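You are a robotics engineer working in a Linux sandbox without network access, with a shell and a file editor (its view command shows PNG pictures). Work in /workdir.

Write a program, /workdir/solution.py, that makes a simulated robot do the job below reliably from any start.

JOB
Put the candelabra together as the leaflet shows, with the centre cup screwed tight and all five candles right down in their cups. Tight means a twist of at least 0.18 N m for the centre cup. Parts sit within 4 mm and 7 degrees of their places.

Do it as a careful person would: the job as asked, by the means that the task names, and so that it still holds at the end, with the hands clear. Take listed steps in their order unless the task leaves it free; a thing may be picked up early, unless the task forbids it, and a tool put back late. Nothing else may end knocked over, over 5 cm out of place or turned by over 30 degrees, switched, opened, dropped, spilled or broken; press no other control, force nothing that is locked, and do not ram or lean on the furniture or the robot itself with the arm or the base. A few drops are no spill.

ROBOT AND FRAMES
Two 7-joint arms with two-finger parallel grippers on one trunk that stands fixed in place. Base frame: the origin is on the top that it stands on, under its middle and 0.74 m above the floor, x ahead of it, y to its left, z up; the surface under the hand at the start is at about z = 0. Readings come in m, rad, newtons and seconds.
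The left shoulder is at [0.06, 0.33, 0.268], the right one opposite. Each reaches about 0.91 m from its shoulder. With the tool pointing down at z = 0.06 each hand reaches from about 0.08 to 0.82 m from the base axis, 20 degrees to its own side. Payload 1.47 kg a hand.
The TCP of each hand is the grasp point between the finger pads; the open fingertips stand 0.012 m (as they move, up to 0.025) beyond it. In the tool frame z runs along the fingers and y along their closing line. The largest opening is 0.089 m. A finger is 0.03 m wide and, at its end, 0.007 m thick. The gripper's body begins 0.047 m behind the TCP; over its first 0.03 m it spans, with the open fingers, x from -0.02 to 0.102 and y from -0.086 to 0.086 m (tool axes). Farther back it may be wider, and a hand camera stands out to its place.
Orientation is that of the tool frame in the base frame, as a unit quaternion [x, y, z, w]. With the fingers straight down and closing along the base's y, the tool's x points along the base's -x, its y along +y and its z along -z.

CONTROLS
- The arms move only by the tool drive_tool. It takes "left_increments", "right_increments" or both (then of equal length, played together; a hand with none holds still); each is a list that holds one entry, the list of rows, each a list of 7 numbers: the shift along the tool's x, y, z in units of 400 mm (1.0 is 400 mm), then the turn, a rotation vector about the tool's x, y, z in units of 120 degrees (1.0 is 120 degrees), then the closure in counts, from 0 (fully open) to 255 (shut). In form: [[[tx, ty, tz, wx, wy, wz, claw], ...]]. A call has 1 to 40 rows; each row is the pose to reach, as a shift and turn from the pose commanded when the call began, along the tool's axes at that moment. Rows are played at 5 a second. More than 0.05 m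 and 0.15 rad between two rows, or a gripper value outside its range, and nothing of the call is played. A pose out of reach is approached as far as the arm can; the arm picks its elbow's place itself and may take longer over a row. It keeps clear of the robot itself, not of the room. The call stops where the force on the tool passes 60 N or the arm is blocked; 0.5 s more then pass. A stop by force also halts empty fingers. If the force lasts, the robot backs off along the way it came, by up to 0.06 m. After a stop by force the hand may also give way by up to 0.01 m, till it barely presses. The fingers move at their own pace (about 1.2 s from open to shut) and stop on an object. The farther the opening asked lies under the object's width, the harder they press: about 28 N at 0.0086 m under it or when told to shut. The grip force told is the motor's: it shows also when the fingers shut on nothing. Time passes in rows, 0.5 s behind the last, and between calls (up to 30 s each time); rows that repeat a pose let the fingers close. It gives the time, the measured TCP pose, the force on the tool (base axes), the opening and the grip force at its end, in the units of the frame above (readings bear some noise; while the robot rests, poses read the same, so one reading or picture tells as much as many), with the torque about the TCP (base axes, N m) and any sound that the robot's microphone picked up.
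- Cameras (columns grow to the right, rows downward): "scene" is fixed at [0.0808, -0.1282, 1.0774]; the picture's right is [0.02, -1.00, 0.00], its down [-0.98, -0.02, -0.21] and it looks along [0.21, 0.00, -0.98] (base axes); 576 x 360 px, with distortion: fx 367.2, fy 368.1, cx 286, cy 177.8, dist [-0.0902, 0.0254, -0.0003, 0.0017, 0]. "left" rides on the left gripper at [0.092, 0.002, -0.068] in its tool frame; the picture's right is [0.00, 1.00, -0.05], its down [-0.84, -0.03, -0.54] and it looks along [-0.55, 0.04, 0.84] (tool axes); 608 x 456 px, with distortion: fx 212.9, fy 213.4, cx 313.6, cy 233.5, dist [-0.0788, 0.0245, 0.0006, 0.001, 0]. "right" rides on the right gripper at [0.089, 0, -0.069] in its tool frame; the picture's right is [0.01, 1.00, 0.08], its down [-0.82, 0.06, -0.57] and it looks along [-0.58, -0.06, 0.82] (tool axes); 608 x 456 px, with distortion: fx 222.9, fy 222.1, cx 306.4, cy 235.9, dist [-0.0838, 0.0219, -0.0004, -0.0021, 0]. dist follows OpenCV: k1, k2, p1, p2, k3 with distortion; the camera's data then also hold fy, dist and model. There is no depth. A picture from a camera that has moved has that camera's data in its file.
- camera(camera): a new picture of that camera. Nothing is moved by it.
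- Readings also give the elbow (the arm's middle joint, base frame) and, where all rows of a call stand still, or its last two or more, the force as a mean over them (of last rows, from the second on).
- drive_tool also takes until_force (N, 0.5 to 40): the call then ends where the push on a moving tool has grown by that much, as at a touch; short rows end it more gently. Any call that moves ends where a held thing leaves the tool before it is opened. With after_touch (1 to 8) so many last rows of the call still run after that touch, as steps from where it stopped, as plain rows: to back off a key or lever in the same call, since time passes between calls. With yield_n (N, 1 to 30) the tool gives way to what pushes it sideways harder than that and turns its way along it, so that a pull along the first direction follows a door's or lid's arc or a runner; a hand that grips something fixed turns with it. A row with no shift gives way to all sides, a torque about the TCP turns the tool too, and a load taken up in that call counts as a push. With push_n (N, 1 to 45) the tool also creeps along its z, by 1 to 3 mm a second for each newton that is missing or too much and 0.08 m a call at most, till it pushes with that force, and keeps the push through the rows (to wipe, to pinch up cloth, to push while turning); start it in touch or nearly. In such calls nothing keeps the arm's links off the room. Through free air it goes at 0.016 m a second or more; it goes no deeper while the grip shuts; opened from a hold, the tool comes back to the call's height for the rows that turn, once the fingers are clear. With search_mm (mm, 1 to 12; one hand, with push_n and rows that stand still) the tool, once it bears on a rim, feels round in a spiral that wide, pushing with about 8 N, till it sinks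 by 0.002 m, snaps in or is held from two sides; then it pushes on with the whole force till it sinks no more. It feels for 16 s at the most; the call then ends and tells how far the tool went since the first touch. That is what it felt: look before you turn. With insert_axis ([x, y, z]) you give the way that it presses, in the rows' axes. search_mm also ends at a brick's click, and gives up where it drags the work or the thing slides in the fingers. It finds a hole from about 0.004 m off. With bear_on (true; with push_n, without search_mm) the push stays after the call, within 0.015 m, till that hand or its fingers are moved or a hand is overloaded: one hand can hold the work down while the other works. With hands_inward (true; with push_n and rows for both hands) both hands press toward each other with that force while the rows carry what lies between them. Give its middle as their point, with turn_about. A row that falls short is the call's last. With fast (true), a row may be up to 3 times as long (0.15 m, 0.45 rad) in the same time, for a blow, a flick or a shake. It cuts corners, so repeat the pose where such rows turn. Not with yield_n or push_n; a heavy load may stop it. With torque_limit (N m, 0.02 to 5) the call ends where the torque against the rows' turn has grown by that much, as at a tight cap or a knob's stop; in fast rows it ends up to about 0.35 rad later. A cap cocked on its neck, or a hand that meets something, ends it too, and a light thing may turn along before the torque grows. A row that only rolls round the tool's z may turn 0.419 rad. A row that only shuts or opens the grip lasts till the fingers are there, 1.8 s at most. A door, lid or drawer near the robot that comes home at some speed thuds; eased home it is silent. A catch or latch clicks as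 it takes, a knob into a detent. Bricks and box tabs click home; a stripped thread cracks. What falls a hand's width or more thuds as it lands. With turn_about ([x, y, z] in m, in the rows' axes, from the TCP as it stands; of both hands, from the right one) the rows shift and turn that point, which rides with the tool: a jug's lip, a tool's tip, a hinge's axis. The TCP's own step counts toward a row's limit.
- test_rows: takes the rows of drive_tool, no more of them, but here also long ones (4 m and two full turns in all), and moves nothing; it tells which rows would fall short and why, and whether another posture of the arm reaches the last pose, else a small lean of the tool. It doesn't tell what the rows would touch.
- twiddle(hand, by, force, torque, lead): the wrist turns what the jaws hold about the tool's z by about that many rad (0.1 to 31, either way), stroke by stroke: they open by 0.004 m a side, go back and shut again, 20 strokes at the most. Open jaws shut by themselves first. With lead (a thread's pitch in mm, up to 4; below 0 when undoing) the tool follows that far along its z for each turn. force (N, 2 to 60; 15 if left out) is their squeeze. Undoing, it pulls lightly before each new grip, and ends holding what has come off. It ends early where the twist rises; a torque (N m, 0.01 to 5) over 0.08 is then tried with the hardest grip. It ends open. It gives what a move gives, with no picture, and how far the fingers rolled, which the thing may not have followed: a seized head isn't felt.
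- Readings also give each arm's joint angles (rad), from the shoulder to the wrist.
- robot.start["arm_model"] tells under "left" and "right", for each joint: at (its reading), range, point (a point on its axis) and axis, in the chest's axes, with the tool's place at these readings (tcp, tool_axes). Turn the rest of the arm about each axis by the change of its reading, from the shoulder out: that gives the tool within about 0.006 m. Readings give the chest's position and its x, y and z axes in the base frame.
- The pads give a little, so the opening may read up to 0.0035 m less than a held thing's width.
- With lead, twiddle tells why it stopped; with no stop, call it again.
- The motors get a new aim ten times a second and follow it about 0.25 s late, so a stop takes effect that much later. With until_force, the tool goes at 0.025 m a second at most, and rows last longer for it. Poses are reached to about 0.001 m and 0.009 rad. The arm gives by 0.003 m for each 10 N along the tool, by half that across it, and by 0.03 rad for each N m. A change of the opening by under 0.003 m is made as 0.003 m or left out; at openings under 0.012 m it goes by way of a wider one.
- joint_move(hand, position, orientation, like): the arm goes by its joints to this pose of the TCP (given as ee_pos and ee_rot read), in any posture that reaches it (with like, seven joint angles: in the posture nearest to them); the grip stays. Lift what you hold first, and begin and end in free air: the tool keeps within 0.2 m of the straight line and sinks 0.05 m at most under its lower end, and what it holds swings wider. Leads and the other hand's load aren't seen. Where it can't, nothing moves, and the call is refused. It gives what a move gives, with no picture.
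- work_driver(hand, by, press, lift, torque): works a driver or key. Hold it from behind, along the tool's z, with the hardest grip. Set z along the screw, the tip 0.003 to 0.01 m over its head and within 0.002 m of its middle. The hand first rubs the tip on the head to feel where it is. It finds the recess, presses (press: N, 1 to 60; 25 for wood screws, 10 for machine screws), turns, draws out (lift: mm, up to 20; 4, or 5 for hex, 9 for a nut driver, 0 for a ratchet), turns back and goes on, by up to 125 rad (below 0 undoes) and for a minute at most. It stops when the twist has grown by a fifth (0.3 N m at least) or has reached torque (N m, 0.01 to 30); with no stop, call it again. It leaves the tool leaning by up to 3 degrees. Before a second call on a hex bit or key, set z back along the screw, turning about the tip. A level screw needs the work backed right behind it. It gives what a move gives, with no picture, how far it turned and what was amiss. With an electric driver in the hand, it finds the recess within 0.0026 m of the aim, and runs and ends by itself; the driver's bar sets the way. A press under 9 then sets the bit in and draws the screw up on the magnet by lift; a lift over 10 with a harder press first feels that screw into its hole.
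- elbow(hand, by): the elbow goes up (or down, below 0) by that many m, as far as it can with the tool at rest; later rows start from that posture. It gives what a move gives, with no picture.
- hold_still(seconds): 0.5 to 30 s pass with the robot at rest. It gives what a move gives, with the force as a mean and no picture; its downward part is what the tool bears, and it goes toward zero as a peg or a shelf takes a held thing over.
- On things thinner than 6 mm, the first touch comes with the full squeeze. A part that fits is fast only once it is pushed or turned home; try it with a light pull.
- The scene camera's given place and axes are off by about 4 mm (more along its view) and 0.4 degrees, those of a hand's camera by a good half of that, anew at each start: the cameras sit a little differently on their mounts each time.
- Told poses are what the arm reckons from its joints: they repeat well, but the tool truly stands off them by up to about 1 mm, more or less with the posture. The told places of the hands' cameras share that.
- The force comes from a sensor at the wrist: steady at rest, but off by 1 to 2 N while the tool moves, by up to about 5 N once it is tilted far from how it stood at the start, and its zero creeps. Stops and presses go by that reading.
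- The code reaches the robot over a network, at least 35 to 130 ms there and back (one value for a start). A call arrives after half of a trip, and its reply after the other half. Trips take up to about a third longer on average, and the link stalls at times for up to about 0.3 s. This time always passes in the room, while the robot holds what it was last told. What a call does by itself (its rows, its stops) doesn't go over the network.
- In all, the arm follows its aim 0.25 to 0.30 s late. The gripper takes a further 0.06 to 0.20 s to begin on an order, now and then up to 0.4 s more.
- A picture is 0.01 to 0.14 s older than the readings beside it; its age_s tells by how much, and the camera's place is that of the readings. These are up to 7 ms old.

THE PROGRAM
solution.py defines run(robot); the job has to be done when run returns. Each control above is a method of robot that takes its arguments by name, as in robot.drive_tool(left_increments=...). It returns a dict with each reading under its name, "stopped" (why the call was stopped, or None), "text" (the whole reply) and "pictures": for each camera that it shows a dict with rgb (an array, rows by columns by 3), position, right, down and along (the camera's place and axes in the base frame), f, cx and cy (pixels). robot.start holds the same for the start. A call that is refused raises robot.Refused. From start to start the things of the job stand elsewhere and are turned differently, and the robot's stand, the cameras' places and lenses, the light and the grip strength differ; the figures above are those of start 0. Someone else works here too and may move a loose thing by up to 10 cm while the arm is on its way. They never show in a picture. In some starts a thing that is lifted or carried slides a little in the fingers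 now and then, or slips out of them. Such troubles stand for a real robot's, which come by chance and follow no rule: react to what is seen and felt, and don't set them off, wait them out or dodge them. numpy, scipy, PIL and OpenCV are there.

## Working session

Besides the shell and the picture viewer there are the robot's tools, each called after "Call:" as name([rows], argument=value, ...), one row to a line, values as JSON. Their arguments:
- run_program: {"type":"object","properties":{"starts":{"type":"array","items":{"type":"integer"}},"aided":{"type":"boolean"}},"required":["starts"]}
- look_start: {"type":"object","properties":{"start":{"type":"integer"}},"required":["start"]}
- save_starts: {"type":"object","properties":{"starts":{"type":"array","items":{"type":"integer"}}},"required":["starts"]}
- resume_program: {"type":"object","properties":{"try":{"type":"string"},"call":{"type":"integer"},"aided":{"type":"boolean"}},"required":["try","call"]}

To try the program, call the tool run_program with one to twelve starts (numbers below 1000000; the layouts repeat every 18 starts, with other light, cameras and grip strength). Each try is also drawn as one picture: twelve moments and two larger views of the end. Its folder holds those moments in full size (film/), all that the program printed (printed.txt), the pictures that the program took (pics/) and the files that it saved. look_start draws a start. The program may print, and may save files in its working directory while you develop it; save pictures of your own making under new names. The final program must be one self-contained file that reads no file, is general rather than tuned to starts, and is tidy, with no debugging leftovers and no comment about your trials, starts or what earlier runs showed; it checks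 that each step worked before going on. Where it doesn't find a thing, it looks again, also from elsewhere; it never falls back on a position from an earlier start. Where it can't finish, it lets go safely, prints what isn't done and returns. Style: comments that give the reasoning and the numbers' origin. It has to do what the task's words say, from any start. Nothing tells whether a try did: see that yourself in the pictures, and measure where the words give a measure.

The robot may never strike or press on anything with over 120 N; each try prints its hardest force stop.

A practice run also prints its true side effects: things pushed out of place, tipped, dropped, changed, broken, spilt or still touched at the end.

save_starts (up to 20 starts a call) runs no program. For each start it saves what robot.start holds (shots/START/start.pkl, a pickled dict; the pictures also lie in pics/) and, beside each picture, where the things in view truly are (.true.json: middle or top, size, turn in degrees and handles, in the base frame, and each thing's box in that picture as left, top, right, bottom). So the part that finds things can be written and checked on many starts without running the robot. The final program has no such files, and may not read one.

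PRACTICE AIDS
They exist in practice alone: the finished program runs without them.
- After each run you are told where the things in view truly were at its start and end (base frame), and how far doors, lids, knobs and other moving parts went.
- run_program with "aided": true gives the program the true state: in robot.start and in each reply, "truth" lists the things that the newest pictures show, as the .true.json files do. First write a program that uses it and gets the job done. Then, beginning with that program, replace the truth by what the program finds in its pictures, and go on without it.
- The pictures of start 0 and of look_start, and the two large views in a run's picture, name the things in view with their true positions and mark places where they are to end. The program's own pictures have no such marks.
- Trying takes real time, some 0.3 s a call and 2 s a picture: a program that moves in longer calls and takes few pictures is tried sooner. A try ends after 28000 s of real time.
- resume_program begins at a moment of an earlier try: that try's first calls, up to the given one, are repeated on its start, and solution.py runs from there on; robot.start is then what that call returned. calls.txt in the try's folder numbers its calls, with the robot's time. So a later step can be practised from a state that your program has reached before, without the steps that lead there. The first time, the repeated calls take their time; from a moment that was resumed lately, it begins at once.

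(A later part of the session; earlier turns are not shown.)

View /workdir/view/leaf.png

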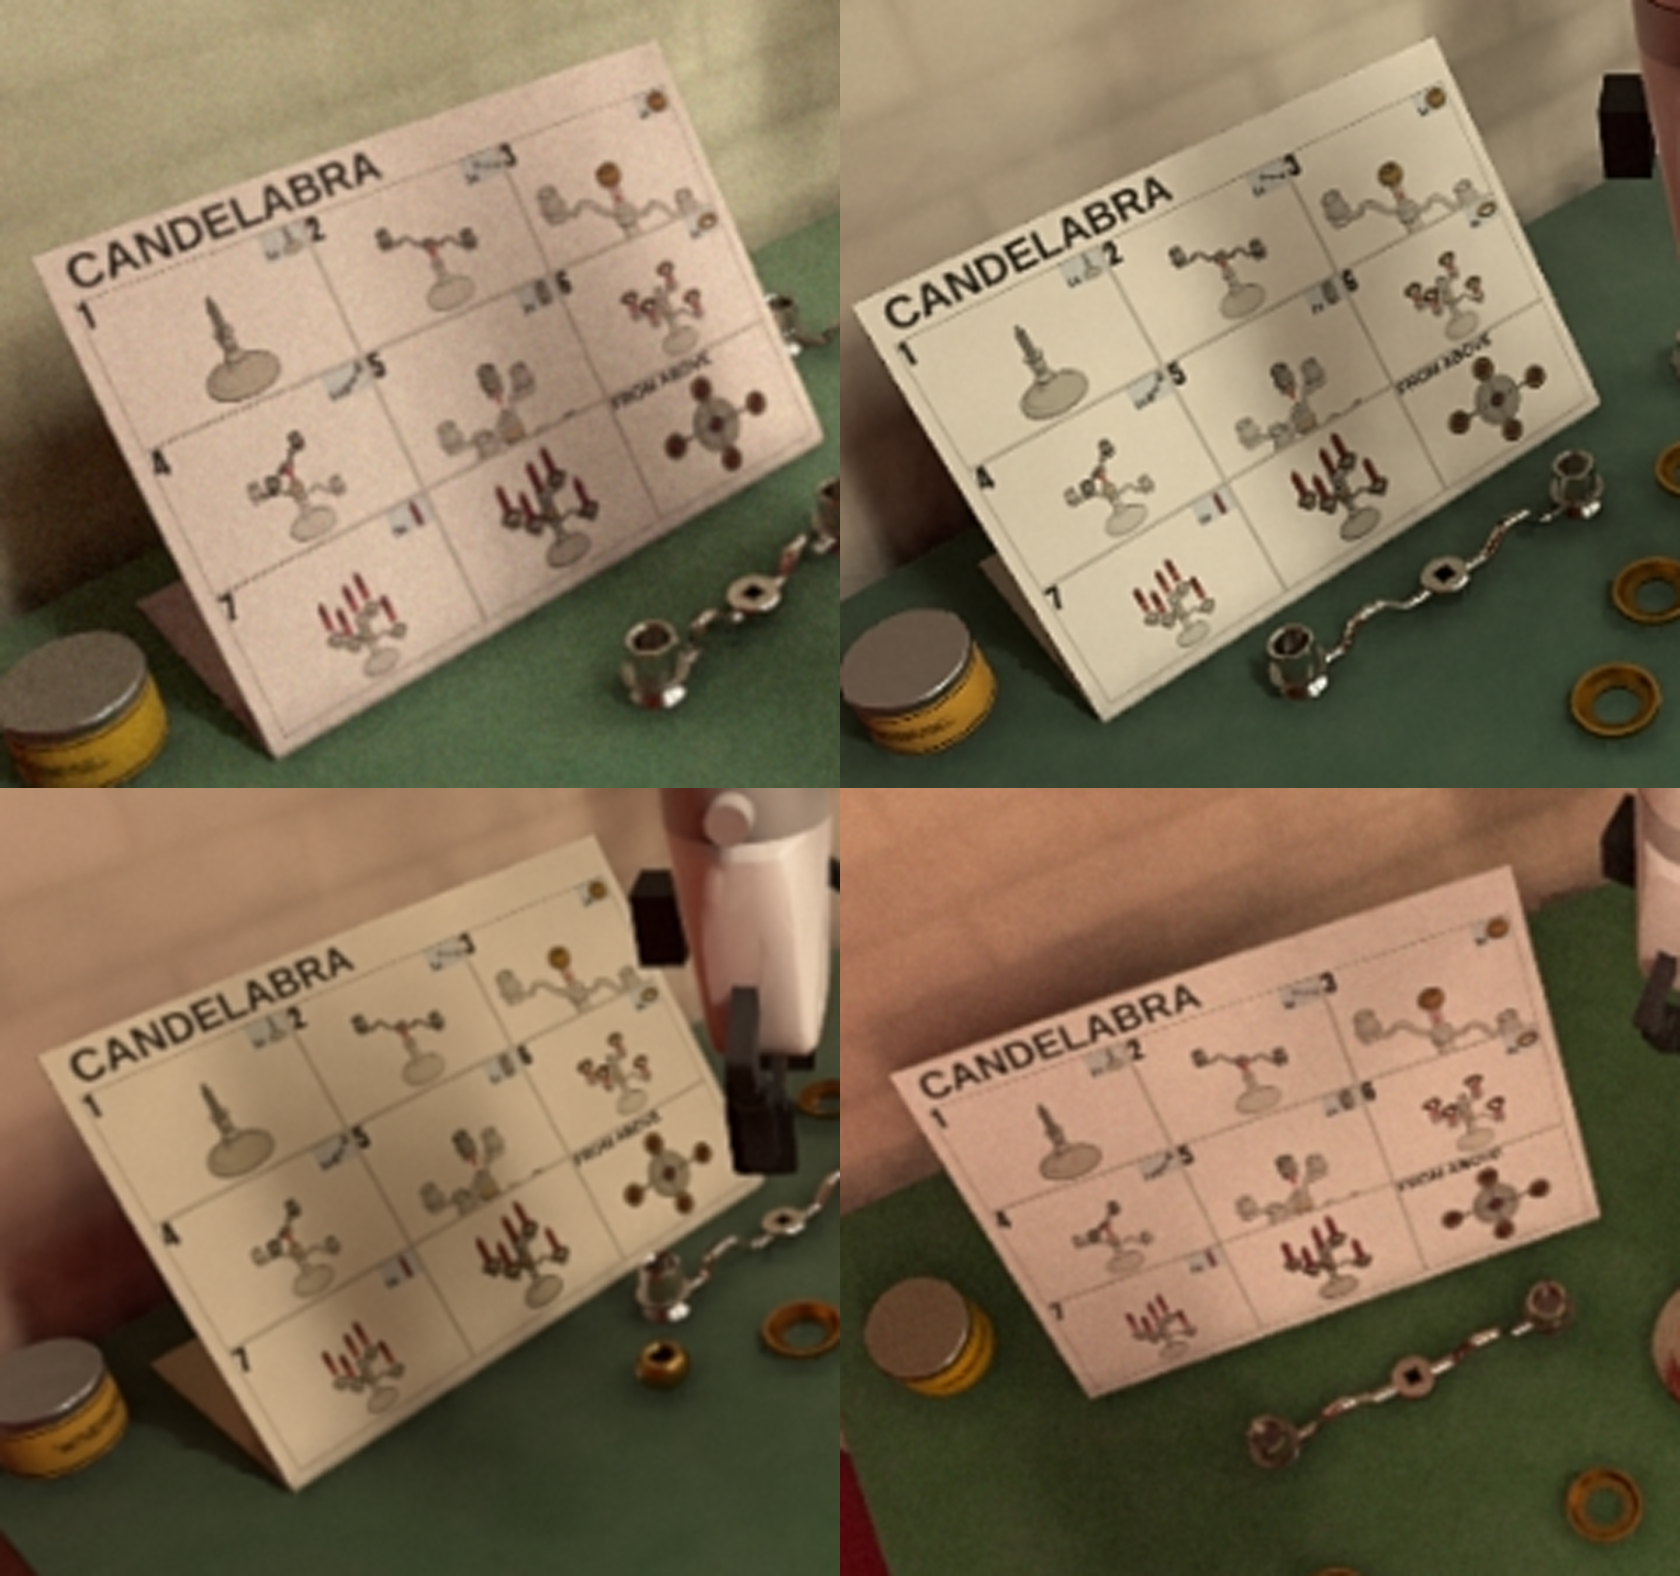

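```bash
mkdir -p /workdir/dev; cd /workdir; cat > dev/base0.py <<'EOF'
import pickle, time
import numpy as np, cv2
from scipy.spatial.transform import Rotation as Rot

def down(yaw):
    return Rot.from_euler('z', yaw).as_matrix() @ np.diag([-1., 1., -1.])

class Rig:
    def __init__(s, robot):
        s.robot = robot; s.r = robot.start; s.claw = {'left': 0, 'right': 0}; s.n = 0
        s.truth = {}
    def pose(s, h):
        return np.array(s.r[h + '_ee_pos']), Rot.from_quat(s.r[h + '_ee_rot']).as_matrix()
    def move(s, h, p=None, R=None, claw=None, step=0.04, astep=0.14, hold=0, **kw):
        p0, R0 = s.pose(h)
        p = p0 if p is None else np.array(p, float); R = R0 if R is None else R
        if claw is not None: s.claw[h] = claw
        d = R0.T @ (p - p0); w = Rot.from_matrix(R0.T @ R).as_rotvec()
        n = int(max(1, np.ceil(np.linalg.norm(d) / step), np.ceil(np.linalg.norm(w) / astep)))
        rows = [[*(d * k / n / 0.4), *(w * k / n / np.radians(120)), s.claw[h]] for k in range(1, n + 1)]
        rows += [rows[-1]] * hold
        rows = [[float(x) for x in r] for r in rows]
        assert len(rows) <= 40, len(rows)
        s.r = s.robot.drive_tool(**{h + '_increments': [rows]}, **kw)
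        p1, R1 = s.pose(h)
        print('move', h, p.round(4), 'err', ((p1 - p) * 1000).round(1), np.degrees(Rot.from_matrix(R1 @ R.T).as_rotvec()).round(2), 'F', s.r[h + '_ft_force'], 'M', s.r[h+'_moment'], 'open', s.r[h+'_opening'], s.r[h+'_finger_force'], 't', s.r['time'], s.r['stopped'], list(s.r.get('pictures', {})))
        return s.r
    def snap(s, cam, tag):
        r = s.robot.camera(camera=cam)
        s.n += 1
        pickle.dump({'cam': cam, 'reply': r, 'state': {k: v for k, v in s.r.items() if k != 'pictures'}}, open(f'snap_{s.n:03d}_{tag}.pkl', 'wb'))
        return r
EOF
cat dev/base0.py > solution.py; cat >> solution.py <<'EOF'

def run(robot):
    g = Rig(robot)
    print(robot.start.get('truth'))
    Ry = lambda a: Rot.from_euler('y', a, degrees=True).as_matrix()
    # leaflet
    r = g.move('left', [0.52, 0.095, 0.30], Ry(-35) @ down(0))
    print(r['text'])
    print({k: v for k, v in r.items() if k not in ('text', 'pictures')})
    r = g.snap('left', 'leaf')
    print(r['text'], list(r))
    for z, x in ((0.31, 0.63), (0.23, 0.59), (0.15, 0.55)):
        for y in (0.23, 0.095, -0.03):
            g.move('left', [x, y, z], Ry(-35) @ down(0))
            g.snap('left', 'leaf')
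    g.move('left', [0.45, 0.14, 0.2], down(0))
    # cup
    for yaw in (0, 56, -34):
        R = down(np.radians(yaw))
        g.move('left', np.array([0.399, 0.139, 0.035]) - R[:, 0] * 0.07 + [0, 0, 0.05], R)
        g.move('left', np.array([0.399, 0.139, 0.035]) - R[:, 0] * 0.07, R)
        g.snap('left', 'cup')
        g.move('left', np.array([0.399, 0.139, 0.035]) - R[:, 0] * 0.07 + [0, 0, 0.05], R)
    R = down(0)
    g.move('left', np.array([0.24, 0.102, 0.09]) - R[:, 0] * 0.07, R)
    g.move('left', np.array([0.24, 0.102, 0.03]) - R[:, 0] * 0.07, R)
    g.snap('left', 'pan')
    g.move('left', [0.3, 0.3, 0.3], R)
    # foot
    for yaw in (0, 45, 90):
        R = down(np.radians(yaw))
        g.move('right', np.array([0.37, -0.183, 0.20]) - R[:, 0] * 0.09, R)
        g.snap('right', 'foot')
        g.move('right', np.array([0.37, -0.183, 0.20]), R)
        g.snap('right', 'foot')
    for yaw in (0, 45):
        R = Rot.from_euler('z', yaw, degrees=True).as_matrix() @ Ry(-45) @ down(0)
        g.move('right', np.array([0.37, -0.183, 0.2]), R)
        g.snap('right', 'footside')
    R = down(0)
    g.move('right', [0.45, -0.183, 0.22], R)
    g.move('right', np.array([0.355, -0.292, 0.22]) - R[:, 0] * 0.07, R)
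    g.move('right', np.array([0.355, -0.292, 0.09]) - R[:, 0] * 0.07, R)
    g.snap('right', 'bead')
    g.move('right', np.array([0.355, -0.292, 0.18]) - R[:, 0] * 0.07, R)
    g.move('right', np.array([0.37, -0.43, 0.15]), R)
    g.snap('right', 'candles')
    R = down(np.radians(78))
    g.move('right', np.array([0.596, -0.434, 0.15]) - R[:, 0] * 0.09, R)
    g.move('right', np.array([0.596, -0.434, 0.06]) - R[:, 0] * 0.09, R)
    g.snap('right', 'short')
    g.move('right', np.array([0.596, -0.434, 0.06]), R)
    g.snap('right', 'short')
    g.move('right', np.array([0.596, -0.434, 0.2]), R)
    g.snap('scene', 'scene')
EOF
```

```text
(no output)
```

Call:
run_program(starts=[0], aided=true)

```text
start 0: the program ran to its end; ended at 68 s after 67 calls; force stops 0; side effects: none; picture: runs/003_start0/film.png
truly, at the start (base frame, m): long branch middle [0.542, -0.089, 0.021], turned -79.0 degrees; spacer bead middle [0.355, -0.292, 0.011], turned 14.0 degrees; short branch middle [0.596, -0.434, 0.021], turned 168.0 degrees; drip pan middle [0.24, 0.102, 0.005], turned -178.0 degrees; drip pan middle [0.284, -0.046, 0.005], turned 91.0 degrees; drip pan middle [0.232, -0.263, 0.005], turned 28.0 degrees; drip pan middle [0.223, 0.01, 0.005], turned 157.0 degrees; red candle middle [0.269, -0.376, 0.054], turned -132.0 degrees; red candle middle [0.278, -0.436, 0.054], turned -47.0 degrees; red candle middle [0.287, -0.495, 0.054], turned -4.0 degrees; red candle middle [0.333, -0.397, 0.054], turned -71.0 degrees; red candle middle [0.342, -0.456, 0.054], turned -164.0 degrees; centre cup middle [0.399, 0.139, 0.016], turned -124.0 degrees; candelabra foot middle [0.37, -0.183, 0.08], turned -91.0 degrees; leaflet middle [0.684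, 0.095, 0.132], turned -91.0 degrees; candle holder block middle [0.307, -0.431, 0.012], turned -81.0 degrees
truly, at the end (base frame, m): long branch middle [0.542, -0.089, 0.021], turned -79.0 degrees; spacer bead middle [0.355, -0.292, 0.011], turned 14.0 degrees; short branch middle [0.596, -0.434, 0.021], turned 168.0 degrees; drip pan middle [0.24, 0.102, 0.005], turned -178.0 degrees; drip pan middle [0.284, -0.046, 0.005], turned 91.0 degrees; drip pan middle [0.232, -0.263, 0.005], turned 28.0 degrees; drip pan middle [0.223, 0.01, 0.005], turned 157.0 degrees; red candle middle [0.269, -0.376, 0.054], turned -132.0 degrees; red candle middle [0.278, -0.436, 0.054], turned -47.0 degrees; red candle middle [0.287, -0.495, 0.054], turned -4.0 degrees; red candle middle [0.333, -0.396, 0.054], turned -71.0 degrees; red candle middle [0.342, -0.456, 0.054], turned -164.0 degrees; centre cup middle [0.399, 0.139, 0.016], turned -124.0 degrees; candle holder block middle [0.307, -0.431, 0.012], turned -81.0 degrees; wax taper tin middle [0.698, -0.535, 0.066], turned -103.0 degrees; candelabra foot middle [0.37, -0.183, 0.08], turned -91.0 degrees
  0.2  ] err [-1.1  0.   0.1] [ 0.23 -0.34  0.34] F [-0.1, 0.1, -0.5] M [-0.01, 0.02, 0.01] open 0.0888 0.2 t 41.4 None []
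move right [ 0.4336 -0.1194  0.2   ] err [ 1.1  0.4 -0.6] [-0.28  0.38  0.13] F [-0.2, 0.2, -0.4] M [-0.01, -0.04, 0.0] open 0.0888 0.1 t 43.4 None []
move right [ 0.37  -0.183  0.2  ] err [-0.6 -0.4 -0.3] [ 0.18 -0.42 -0.18] F [0.2, 0.2, -0.4] M [-0.03, 0.03, 0.01] open 0.0888 0.1 t 44.8 None []
move right [ 0.37  -0.093  0.2  ] err [ 0.2  0.8 -0.7] [0.32 0.49 0.  ] F [0.3, 0.4, -0.4] M [-0.04, 0.05, 0.0] open 0.0888 0.0 t 46.8 None []
move right [ 0.37  -0.183  0.2  ] err [ 1.6 45.9  3.3] [ 0.24 -0.41 -0.49] F [-0.1, 0.1, -0.5] M [-0.01, -0.02, 0.0] open 0.0888 0.1 t 48.1 stopped in row 3 (right hand): the arm was blocked (forearm on something outside); the commanded pose is now the measured one []
move right [ 0.37  -0.183  0.2  ] err [ 0.   0.  -0.3] [ 0.06 -0.18  0.15] F [0.5, 0.4, -2.8] M [-0.04, -0.24, -0.03] open 0.0888 0.1 t 51.5 None []
move right [ 0.37  -0.183  0.2  ] err [-0.5  0.3  0.1] [-0.07  0.17  0.17] F [1.3, 0.3, -3.1] M [0.21, -0.09, 0.09] open 0.0888 0.0 t 53.5 None []
move right [ 0.45  -0.183  0.22 ] err [ 0.4 -0.6 -0.8] [-0.23  0.34 -0.23] F [0.0, 0.2, -0.3] M [-0.02, 0.0, 0.01] open 0.0888 0.0 t 55.9 None []
move right [ 0.425 -0.292  0.22 ] err [-0.5 -0.5 -0.5] [ 0.11 -0.23 -0.11] F [-0.1, 0.1, -0.6] M [-0.03, -0.02, 0.01] open 0.0888 0.0 t 57.1 None []
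move right [ 0.425 -0.292  0.09 ] err [0.8 1.1 0.1] [0.   0.23 0.  ] F [0.0, 0.1, -0.3] M [0.0, 0.01, 0.01] open 0.0888 0.1 t 58.7 None []
move right [ 0.425 -0.292  0.18 ] err [-0.8  0.1  1.2] [ 0.23 -0.23  0.11] F [0.0, 0.0, -0.5] M [0.01, 0.0, 0.0] open 0.0888 0.1 t 60.1 None []
move right [ 0.37 -0.43  0.15] err [ 1.1 -0.2 -0.5] [-0.23 -0.11  0.23] F [-0.1, 0.0, -0.3] M [0.01, -0.02, 0.0] open 0.0888 0.0 t 62.4 None []
move right [ 0.6147 -0.346   0.15  ] err [-116.   -40.4   -0.5] [-3.300e-01  3.000e-02 -3.729e+01] F [0.0, 0.0, -0.3] M [0.01, 0.0, 0.0] open 0.0888 0.1 t 65.5 None []
move right [ 0.6147 -0.346   0.06  ] err [-116.   -40.3   89.5] [ -0.24   0.11 -37.29] F [0.0, 0.1, -0.3] M [0.0, 0.0, 0.01] open 0.0888 0.0 t 66.4 None []
move right [ 0.596 -0.434  0.06 ] err [-97.3  47.7  89.5] [-3.300e-01  3.000e-02 -3.729e+01] F [0.0, 0.0, -0.3] M [0.01, 0.0, 0.0] open 0.0888 0.0 t 67.3 None []
move right [ 0.596 -0.434  0.2  ] err [-97.3  47.7 -50.5] [-3.300e-01  3.000e-02 -3.729e+01] F [0.1, 0.0, -0.3] M [0.01, 0.01, 0.0] open 0.0888 0.2 t 68.3 None []
```

```bash
cd /workdir; ls runs/003_start0 runs/003_start0/pics | head -120; cut -c1-420 runs/003_start0/printed.txt | head -90; head -c 1500 runs/003_start0/calls.txt
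```

```text
runs/003_start0:
calls.txt
film
film.png
pics
printed.txt
snap_001_leaf.pkl
snap_002_leaf.pkl
snap_003_leaf.pkl
snap_004_leaf.pkl
snap_005_leaf.pkl
snap_006_leaf.pkl
snap_007_leaf.pkl
snap_008_leaf.pkl
snap_009_leaf.pkl
snap_010_leaf.pkl
snap_011_cup.pkl
snap_012_cup.pkl
snap_013_cup.pkl
snap_014_pan.pkl
snap_015_foot.pkl
snap_016_foot.pkl
snap_017_foot.pkl
snap_018_foot.pkl
snap_019_foot.pkl
snap_020_foot.pkl
snap_021_footside.pkl
snap_022_footside.pkl
snap_023_bead.pkl
snap_024_candles.pkl
snap_025_short.pkl
snap_026_short.pkl
snap_027_scene.pkl
solution.py

runs/003_start0/pics:
000_left.json
000_left.png
000_right.json
000_right.png
000_scene.json
000_scene.png
002_left.json
002_left.png
004_left.json
004_left.png
007_left.json
007_left.png
009_left.json
009_left.png
011_left.json
011_left.png
014_left.json
014_left.png
016_left.json
016_left.png
018_left.json
018_left.png
021_left.json
021_left.png
023_left.json
023_left.png
028_left.json
028_left.png
032_left.json
032_left.png
037_left.json
037_left.png
042_left.json
042_left.png
046_right.json
046_right.png
048_right.json
048_right.png
050_right.json
050_right.png
053_right.json
053_right.png
055_right.json
055_right.png
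057_right.json
057_right.png
060_right.json
060_right.png
062_right.json
062_right.png
067_right.json
067_right.png
071_right.json
071_right.png
074_right.json
074_right.png
076_right.json
076_right.png
079_scene.json
079_scene.png
[{'name': 'long branch', 'centre': [0.542, -0.089, 0.021], 'size': [0.268, 0.038, 0.042], 'yaw': -79.0, 'tilt': 0, 'foot_top_z': [0.0, 0.042]}, {'name': 'spacer bead', 'centre': [0.355, -0.292, 0.011], 'size': [0.037, 0.037, 0.022], 'yaw': 14.0, 'tilt': 0, 'foot_top_z': [0.0, 0.022]}, {'name': 'short branch', 'centre': [0.596, -0.434, 0.021], 'size': [0.208, 0.038, 0.042], 'yaw': 168.0, 'tilt': 0, 'foot_top_z': [0.0,
move left [0.52  0.095 0.3  ] err [-0.5  0.1  0.3] [-0.03  0.2   0.11] F [0.2, 0.5, -0.1] M [-0.07, 0.0, -0.03] open 0.0888 0.0 t 1.7 None []
time: 1.7
left_ee_pos: [0.5195, 0.0951, 0.3003]
left_ee_rot: [-0.001, 0.954, 0.0, 0.299]
left_ft_force: [0.2, 0.5, -0.1]
left_moment: [-0.07, 0.0, -0.03]
left_opening: 0.0888
left_finger_force: 0.0
left_joint angles: [0.445, -0.209, 0.103, 2.26, -0.503, 0.618, -2.243]
left_elbow: [0.049, 0.329, 0.565]
right_ee_pos: [0.3866, -0.255, 0.3481]
right_ee_rot: [0.002, 1.0, 0.0, 0.0]
right_ft_force: [0.0, 0.0, 0.0]
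right_moment: [-0.01, 0.0, 0.0]
right_opening: 0.0888
right_finger_force: 0.0
right_joint angles: [1.107, -0.639, -0.616, 2.136, -0.353, 1.55, -2.541]
right_elbow: [0.0238, -0.469, 0.529]
left joints allow a turn about the tool's z of: [0.873, -6.283]
chest position: [0.0001, -0.0001, 0.2681]
chest axes: [[1.0, 0.0, 0.0], [0.0, 1.0, 0.0], [0.0, 0.0, 1.0]]
{'stopped': None, 'time': 1.7, 'left_ee_pos': [0.5195, 0.0951, 0.3003], 'left_ee_rot': [-0.001, 0.954, 0.0, 0.299], 'left_ft_force': [0.2, 0.5, -0.1], 'left_moment': [-0.07, 0.0, -0.03], 'left_opening': 0.0888, 'left_finger_force': 0.0, 'left_joint angles': [0.445, -0.209, 0.103, 2.26, -0.503, 0.618, -2.243], 'left_elbow': [0.049, 0.329, 0.565], 'right_ee_pos': [0.3866, -0.255, 0.3481], 'right_ee_rot': [0.002, 1.0, 0
taken ['stopped', 'text', 'taken', 'truth', 'pictures']
move left [0.63 0.23 0.31] err [0.4 0.2 0.7] [-0.11  0.09 -0.03] F [-0.3, 0.1, 0.4] M [-0.03, 0.0, -0.01] open 0.0888 0.1 t 3.5 None []
move left [0.63  0.095 0.31 ] err [ 0.2 -0.8 -0.7] [ 0.07 -0.28  0.14] F [0.0, 0.0, -0.3] M [-0.02, -0.04, 0.01] open 0.0888 0.1 t 5.1 None []
move left [ 0.63 -0.03  0.31] err [-0.2  0.1 -0.1] [ 0.14 -0.02 -0.07] F [-0.2, 0.0, 0.0] M [-0.02, -0.04, -0.01] open 0.0888 0.1 t 6.7 None []
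move left [0.59 0.23 0.23] err [-0.3  0.1 -1.1] [-0.18 -0.02 -0.18] F [-0.4, 0.1, 0.1] M [-0.01, -0.02, 0.0] open 0.0888 0.1 t 8.9 None []
move left [0.59  0.095 0.23 ] err [0.8 0.3 0.4] [ 0.   -0.02  0.  ] F [-0.1, 0.3, -0.2] M [-0.06, -0.02, -0.03] open 0.0888 0.0 t 10.5 None []
move left [ 0.59 -0.03  0.23] err [-0.6  0.  -1.1] [0.22 0.09 0.07] F [-0.2, 0.1, -0.4] M [-0.03, -0.04, -0.01] open 0.0888 0.0 t 12.3 None []
move left [0.55 0.23 0.15] err [-0.1 -0.9  0.9] [-0.07 -0.17 -0.14] F [-0.3, -0.1, 0.2] M [0.0, -0.02, 0.0] open 0.0888 0.0 t 14.5 None []
move left [0.55  0.095 0.15 ] err [ 0.9  0.6 -0.7] [ 0.14 -0.02 -0.07] F [-0.3, -0.2, -0.1] M [0.01, -0.05, 0.02] open 0.0888 0.0 t 16.1 None []
move left [ 0.55 -0.03  0.15] err [0.2 0.4 0.6] [0.12 0.2  0.4 ] F [-0.2, 0.1, 0.4] M [-0.02, 0.01, -0.02] open 0.0888 0.0 t 17.7 None []
move left [0.45 0.14 0.2 ] err [ 0.4 -0.1 -1.1] [-0.46 -0.34 -0.23] F [-0.1, 0.2, 0.0] M [-0.03, -0.02, 0.0] open 0.0888 0.0 t 19.7 None []
move left [0.469 0.139 0.085] err [-0.3  0.9 -0.7] [ 0.23  0.46 -0.11] F [0.0, 0.1, 0.0] M [-0.02, 0.0, 0.0] open 0.0888 0.0 t 21.1 None []
move left [0.469 0.139 0.035] err [ 0.2 -0.1  1.1] [ 0.11  0.23 -0.11] F [0.0, 0.0, 0.1] M [0.0, -0.01, 0.0] open 0.0888 0.0 t 22.1 None []
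move left [0.469 0.139 0.085] err [-0.8 -0.1 -0.3] [ 0.11 -0.23  0.46] F [-0.2, -0.1, -0.2] M [0.01, -0.02, 0.0] open 0.0888 0.0 t 23.3 None []
move left [0.4381 0.197  0.085 ] err [ 0.1  0.2 -0.3] [-0.05  0.1  -0.05] F [-0.1, 0.2, -0.1] M [-0.03, -0.01, 0.0] open 0.0888 0.1 t 25.3 None []
move left [0.4381 0.197  0.035 ] err [ 0.7  0.2 -0.3] [-0.05  0.1  -0.31] F [-0.1, 0.1, 0.0] M [-0.02, -0.02, 0.0] open 0.0888 0.1 t 26.5 None []
move left [0.4381 0.197  0.085 ] err [-0.5 -0.   0.7] [-0.04 -0.41  0.21] F [-0.1, 0.2, -0.1] M [-0.03, -0.02, 0.0] open 0.0888 0.0 t 27.7 None []
move left [0.457  0.0999 0.085 ] err [ 0.3  0.5 -0.3] [ 0.14  0.08 -0.3 ] F [0.0, 0.3, -0.3] M [-0.04, -0.02, 0.0] open 0.0888 0.0 t 30.8 None []
move left [0.457  0.0999 0.035 ] err [ 0.1 -0.6  0.2] [-0.4   0.24  0.28] F [-0.1, 0.2, 0.0] M [-0.03, -0.01, -0.01] open 0.0888 0.1 t 31.8 None []
move left [0.457  0.0999 0.085 ] err [-0.7  0.1 -0.5] [ 0.08 -0.14 -0.19] F [-0.2, 0.5, -0.5] M [-0.06, -0.04, -0.01] open 0.0888 0.1 t 33.0 None []
move left [0.31  0.102 0.09 ] err [ 0.5 -0.6 -0.5] [ 0.23 -0.11  0.34] F [0.5, -0.4, -0.4] M [0.06, 0.06, 0.01] open 0.0888 0.0 t 34.6 None []
move left [0.31  0.102 0.03 ] err [-0.2 -1.   0.5] [ 0.   -0.11 -0.23] F [0.1, -0.1, 0.2] M [0.01, 0.01, 0.0] open 0.0888 0.0 t 35.7 None []
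move left [0.3 0.3 0.3] err [-0.2  1.5 -0.7] [-0.23  0.    0.  ] F [-0.1, 0.2, -0.2] M [-0.03, -0.02, 0.0] open 0.0888 0.1 t 38.4 None []
move right [ 0.46  -0.183  0.2  ] err [ 0.7 -0.4  0.1] [-0.11  0.11 -0.23] F [-0.1, 0.1, -0.4] M [-0.01, -0.02, 0.0] open 0.0888 0.0 t 40.1 None []
move right [ 0.37  -0.183  0.2  ] err [-1.1  0.   0.1] [ 0.23 -0.34  0.34] F [-0.1, 0.1, -0.5] M [-0.01, 0.02, 0.01] open 0.0888 0.2 t 41.4 None []
move right [ 0.4336 -0.1194  0.2   ] err [ 1.1  0.4 -0.6] [-0.28  0.38  0.13] F [-0.2, 0.2, -0.4] M [-0.01, -0.04, 0.0] open 0.0888 0.1 t 43.4 None []
move right [ 0.37  -0.183  0.2  ] err [-0.6 -0.4 -0.3] [ 0.18 -0.42 -0.18] F [0.2, 0.2, -0.4] M [-0.03, 0.03, 0.01] open 0.0888 0.1 t 44.8 None []
move right [ 0.37  -0.093  0.2  ] err [ 0.2  0.8 -0.7] [0.32 0.49 0.  ] F [0.3, 0.4, -0.4] M [-0.04, 0.05, 0.0] open 0.0888 0.0 t 46.8 None []
move right [ 0.37  -0.183  0.2  ] err [ 1.6 45.9  3.3] [ 0.24 -0.41 -0.49] F [-0.1, 0.1, -0.5] M [-0.01, -0.02, 0.0] open 0.0888 0.1 t 48.1 stopped in row 3 (right hand): the arm was blocked (forearm on something outside); the commanded pose is now the measured one []
move right [ 0.37  -0.183  0.2  ] err [ 0.   0.  -0.3] [ 0.06 -0.18  0.15] F [0.5, 0.4, -2.8] M [-0.04, -0.24, -0.03] open 0.0888 0.1 t 51.5 None []
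move right [ 0.37  -0.183  0.2  ] err [-0.5  0.3  0.1] [-0.07  0.17  0.17] F [1.3, 0.3, -3.1] M [0.21, -0.09, 0.09] open 0.0888 0.0 t 53.5 None []
move right [ 0.45  -0.183  0.22 ] err [ 0.4 -0.6 -0.8] [-0.23  0.34 -0.23] F [0.0, 0.2, -0.3] M [-0.02, 0.0, 0.01] open 0.0888 0.0 t 55.9 None []
move right [ 0.425 -0.292  0.22 ] err [-0.5 -0.5 -0.5] [ 0.11 -0.23 -0.11] F [-0.1, 0.1, -0.6] M [-0.03, -0.02, 0.01] open 0.0888 0.0 t 57.1 None []
move right [ 0.425 -0.292  0.09 ] err [0.8 1.1 0.1] [0.   0.23 0.  ] F [0.0, 0.1, -0.3] M [0.0, 0.01, 0.01] open 0.0888 0.1 t 58.7 None []
move right [ 0.425 -0.292  0.18 ] err [-0.8  0.1  1.2] [ 0.23 -0.23  0.11] F [0.0, 0.0, -0.5] M [0.01, 0.0, 0.0] open 0.0888 0.1 t 60.1 None []
move right [ 0.37 -0.43  0.15] err [ 1.1 -0.2 -0.5] [-0.23 -0.11  0.23] F [-0.1, 0.0, -0.3] M [0.01, -0.02, 0.0] open 0.0888 0.0 t 62.4 None []
move right [ 0.6147 -0.346   0.15  ] err [-116.   -40.4   -0.5] [-3.300e-01  3.000e-02 -3.729e+01] F [0.0, 0.0, -0.3] M [0.01, 0.0, 0.0] open 0.0888 0.1 t 65.5 None []
move right [ 0.6147 -0.346   0.06  ] err [-116.   -40.3   89.5] [ -0.24   0.11 -37.29] F [0.0, 0.1, -0.3] M [0.0, 0.0, 0.01] open 0.0888 0.0 t 66.4 None []
move right [ 0.596 -0.434  0.06 ] err [-97.3  47.7  89.5] [-3.300e-01  3.000e-02 -3.729e+01] F [0.0, 0.0, -0.3] M [0.01, 0.0, 0.0] open 0.0888 0.0 t 67.3 None []
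move right [ 0.596 -0.434  0.2  ] err [-97.3  47.7 -50.5] [-3.300e-01  3.000e-02 -3.729e+01] F [0.1, 0.0, -0.3] M [0.01, 0.01, 0.0] open 0.0888 0.2 t 68.3 None []
1 1.7 s drive_tool
2 1.8 s camera
3 3.5 s drive_tool
4 3.6 s camera
5 5.1 s drive_tool
6 5.3 s camera
7 6.7 s drive_tool
8 6.8 s camera
9 8.9 s drive_tool
10 9.0 s camera
11 10.5 s drive_tool
12 10.6 s camera
13 12.3 s drive_tool
14 12.4 s camera
15 14.5 s drive_tool
16 14.7 s camera
17 16.1 s drive_tool
18 16.2 s camera
19 17.7 s drive_tool
20 17.8 s camera
21 19.7 s drive_tool
22 21.1 s drive_tool
23 22.1 s drive_tool
24 22.2 s camera
25 23.3 s drive_tool
26 25.3 s drive_tool
27 26.5 s drive_tool
28 26.7 s camera
29 27.7 s drive_tool
30 30.8 s drive_tool
31 31.8 s drive_tool
32 31.9 s camera
33 33.0 s drive_tool
34 34.6 s drive_tool
35 35.7 s drive_tool
36 35.8 s camera
37 38.4 s drive_tool
38 40.1 s drive_tool
39 40.2 s camera
40 41.4 s drive_tool
41 41.5 s camera
42 43.4 s drive_tool
43 43.5 s camera
44 44.8 s drive_tool
45 44.9 s camera
46 46.8 s drive_tool
47 46.9 s camera
48 48.1 s drive_tool
49 48.2 s camera
50 51.5 s drive_tool
51 51.6 s camera
52 53.5 s drive_tool
53 53.6 s camera
54 55.9 s drive_tool
55 57.1 s drive_tool
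56 58.7 s drive_tool
57 58.8 s camera
58 60.1 s drive_tool
59 62.4 s drive_tool
60 62.5 s camera
61 65.5 s drive_tool
62 66.4 s drive_tool
63 66.5 s camera
64 67.3 s drive_tool
65 67.5 s camera
66 68.3 s drive_tool
67 68.4 s camera
```

View /workdir/runs/003_start0/film.png

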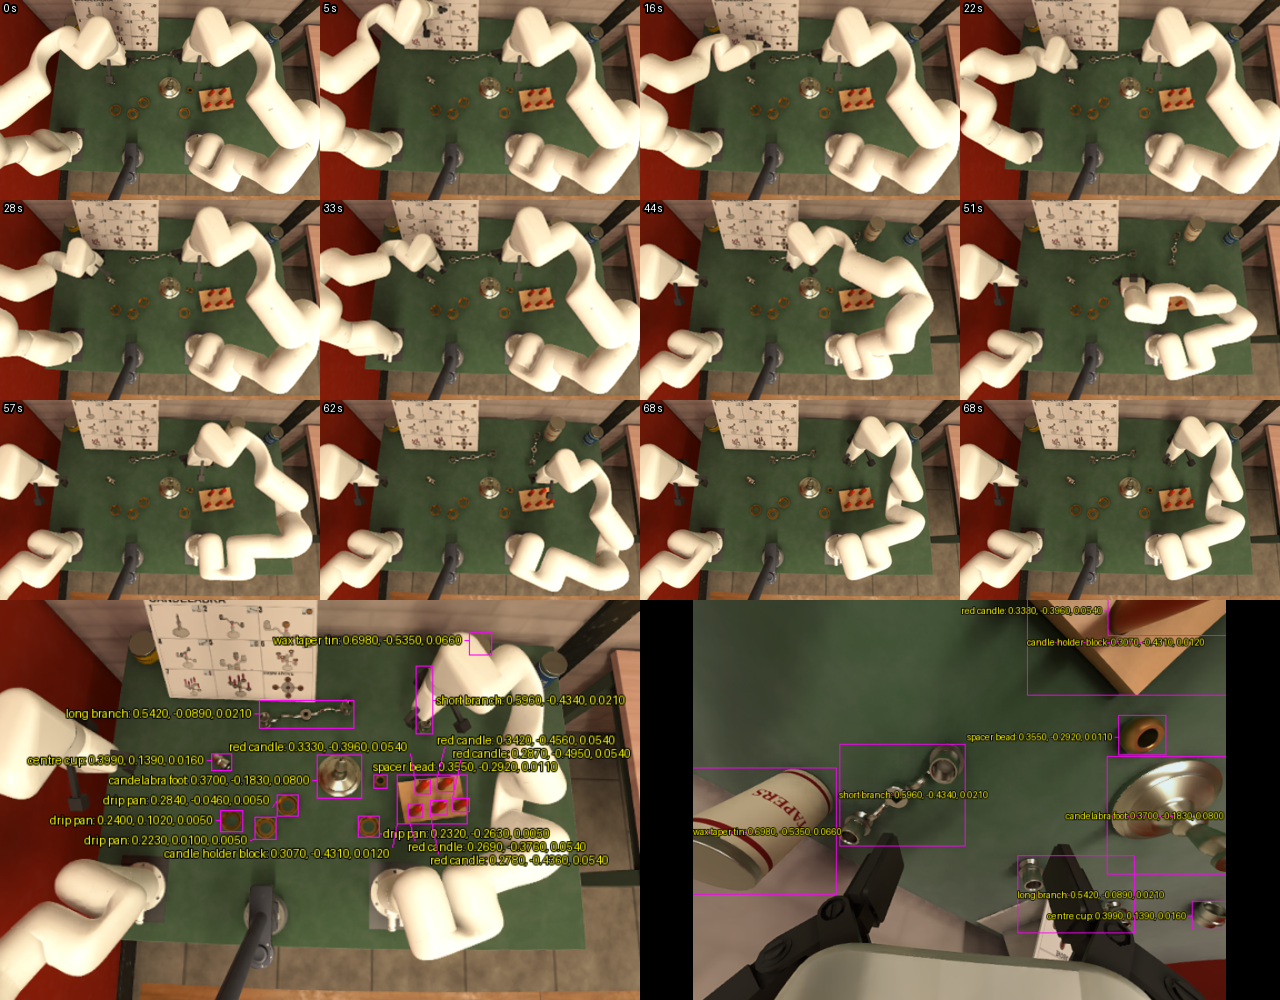

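```bash
cd /workdir; cat > dev/util.py <<'EOF'
import pickle,glob,cv2,numpy as np,json,sys
def load(f):
    d=pickle.load(open(f,'rb')); return d['reply']['pictures'][d['cam']], d
def sheet(ims,cols,out,scale=1):
    h=max(i.shape[0] for i in ims); w=max(i.shape[1] for i in ims)
    ims=[cv2.copyMakeBorder(i,0,h-i.shape[0],0,w-i.shape[1],cv2.BORDER_CONSTANT) for i in ims]
    while len(ims)%cols: ims.append(np.zeros_like(ims[0]))
    m=np.vstack([np.hstack(ims[i:i+cols]) for i in range(0,len(ims),cols)])
    if scale!=1: m=cv2.resize(m,None,fx=scale,fy=scale,interpolation=cv2.INTER_CUBIC if scale>1 else cv2.INTER_AREA)
    cv2.imwrite(out,m[:,:,::-1] if m.ndim==3 else m)
def project(p,X):
    R=np.array([p['right'],p['down'],p['along']]); c=(np.asarray(X)-p['position'])@R.T
    x=c[...,0]/c[...,2]; y=c[...,1]/c[...,2]; k1,k2,p1,p2,k3=p['dist']; r2=x*x+y*y
    g=1+k1*r2+k2*r2*r2+k3*r2**3
    return np.stack([p['f']*(x*g+2*p1*x*y+p2*(r2+2*x*x))+p['cx'],p['fy']*(y*g+p1*(r2+2*y*y)+2*p2*x*y)+p['cy']],-1)
def ortho(p,o,u,v,w,h,res):
    a,b=np.meshgrid((np.arange(w)-w/2+.5)*res,(np.arange(h)-h/2+.5)*res)
    X=np.asarray(o)+a[...,None]*np.asarray(u)+b[...,None]*np.asarray(v)
    uv=project(p,X).astype(np.float32)
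    return cv2.remap(np.asarray(p['rgb']),uv[...,0],uv[...,1],cv2.INTER_CUBIC)
EOF
python3 -c "
import sys; sys.path.insert(0,'dev')
from util import *
fs=sorted(glob.glob('runs/003_start0/snap*pkl'))
ims=[load(f)[0]['rgb'][::-1,::-1] for f in fs]
sheet(ims[1:10],3,'view/a.png')
sheet(ims[10:14]+ims[22:24],3,'view/b.png')
sheet(ims[14:22],3,'view/c.png')
sheet(ims[:1],1,'view/d.png',2.5)
"
```

```text
(no output)
```

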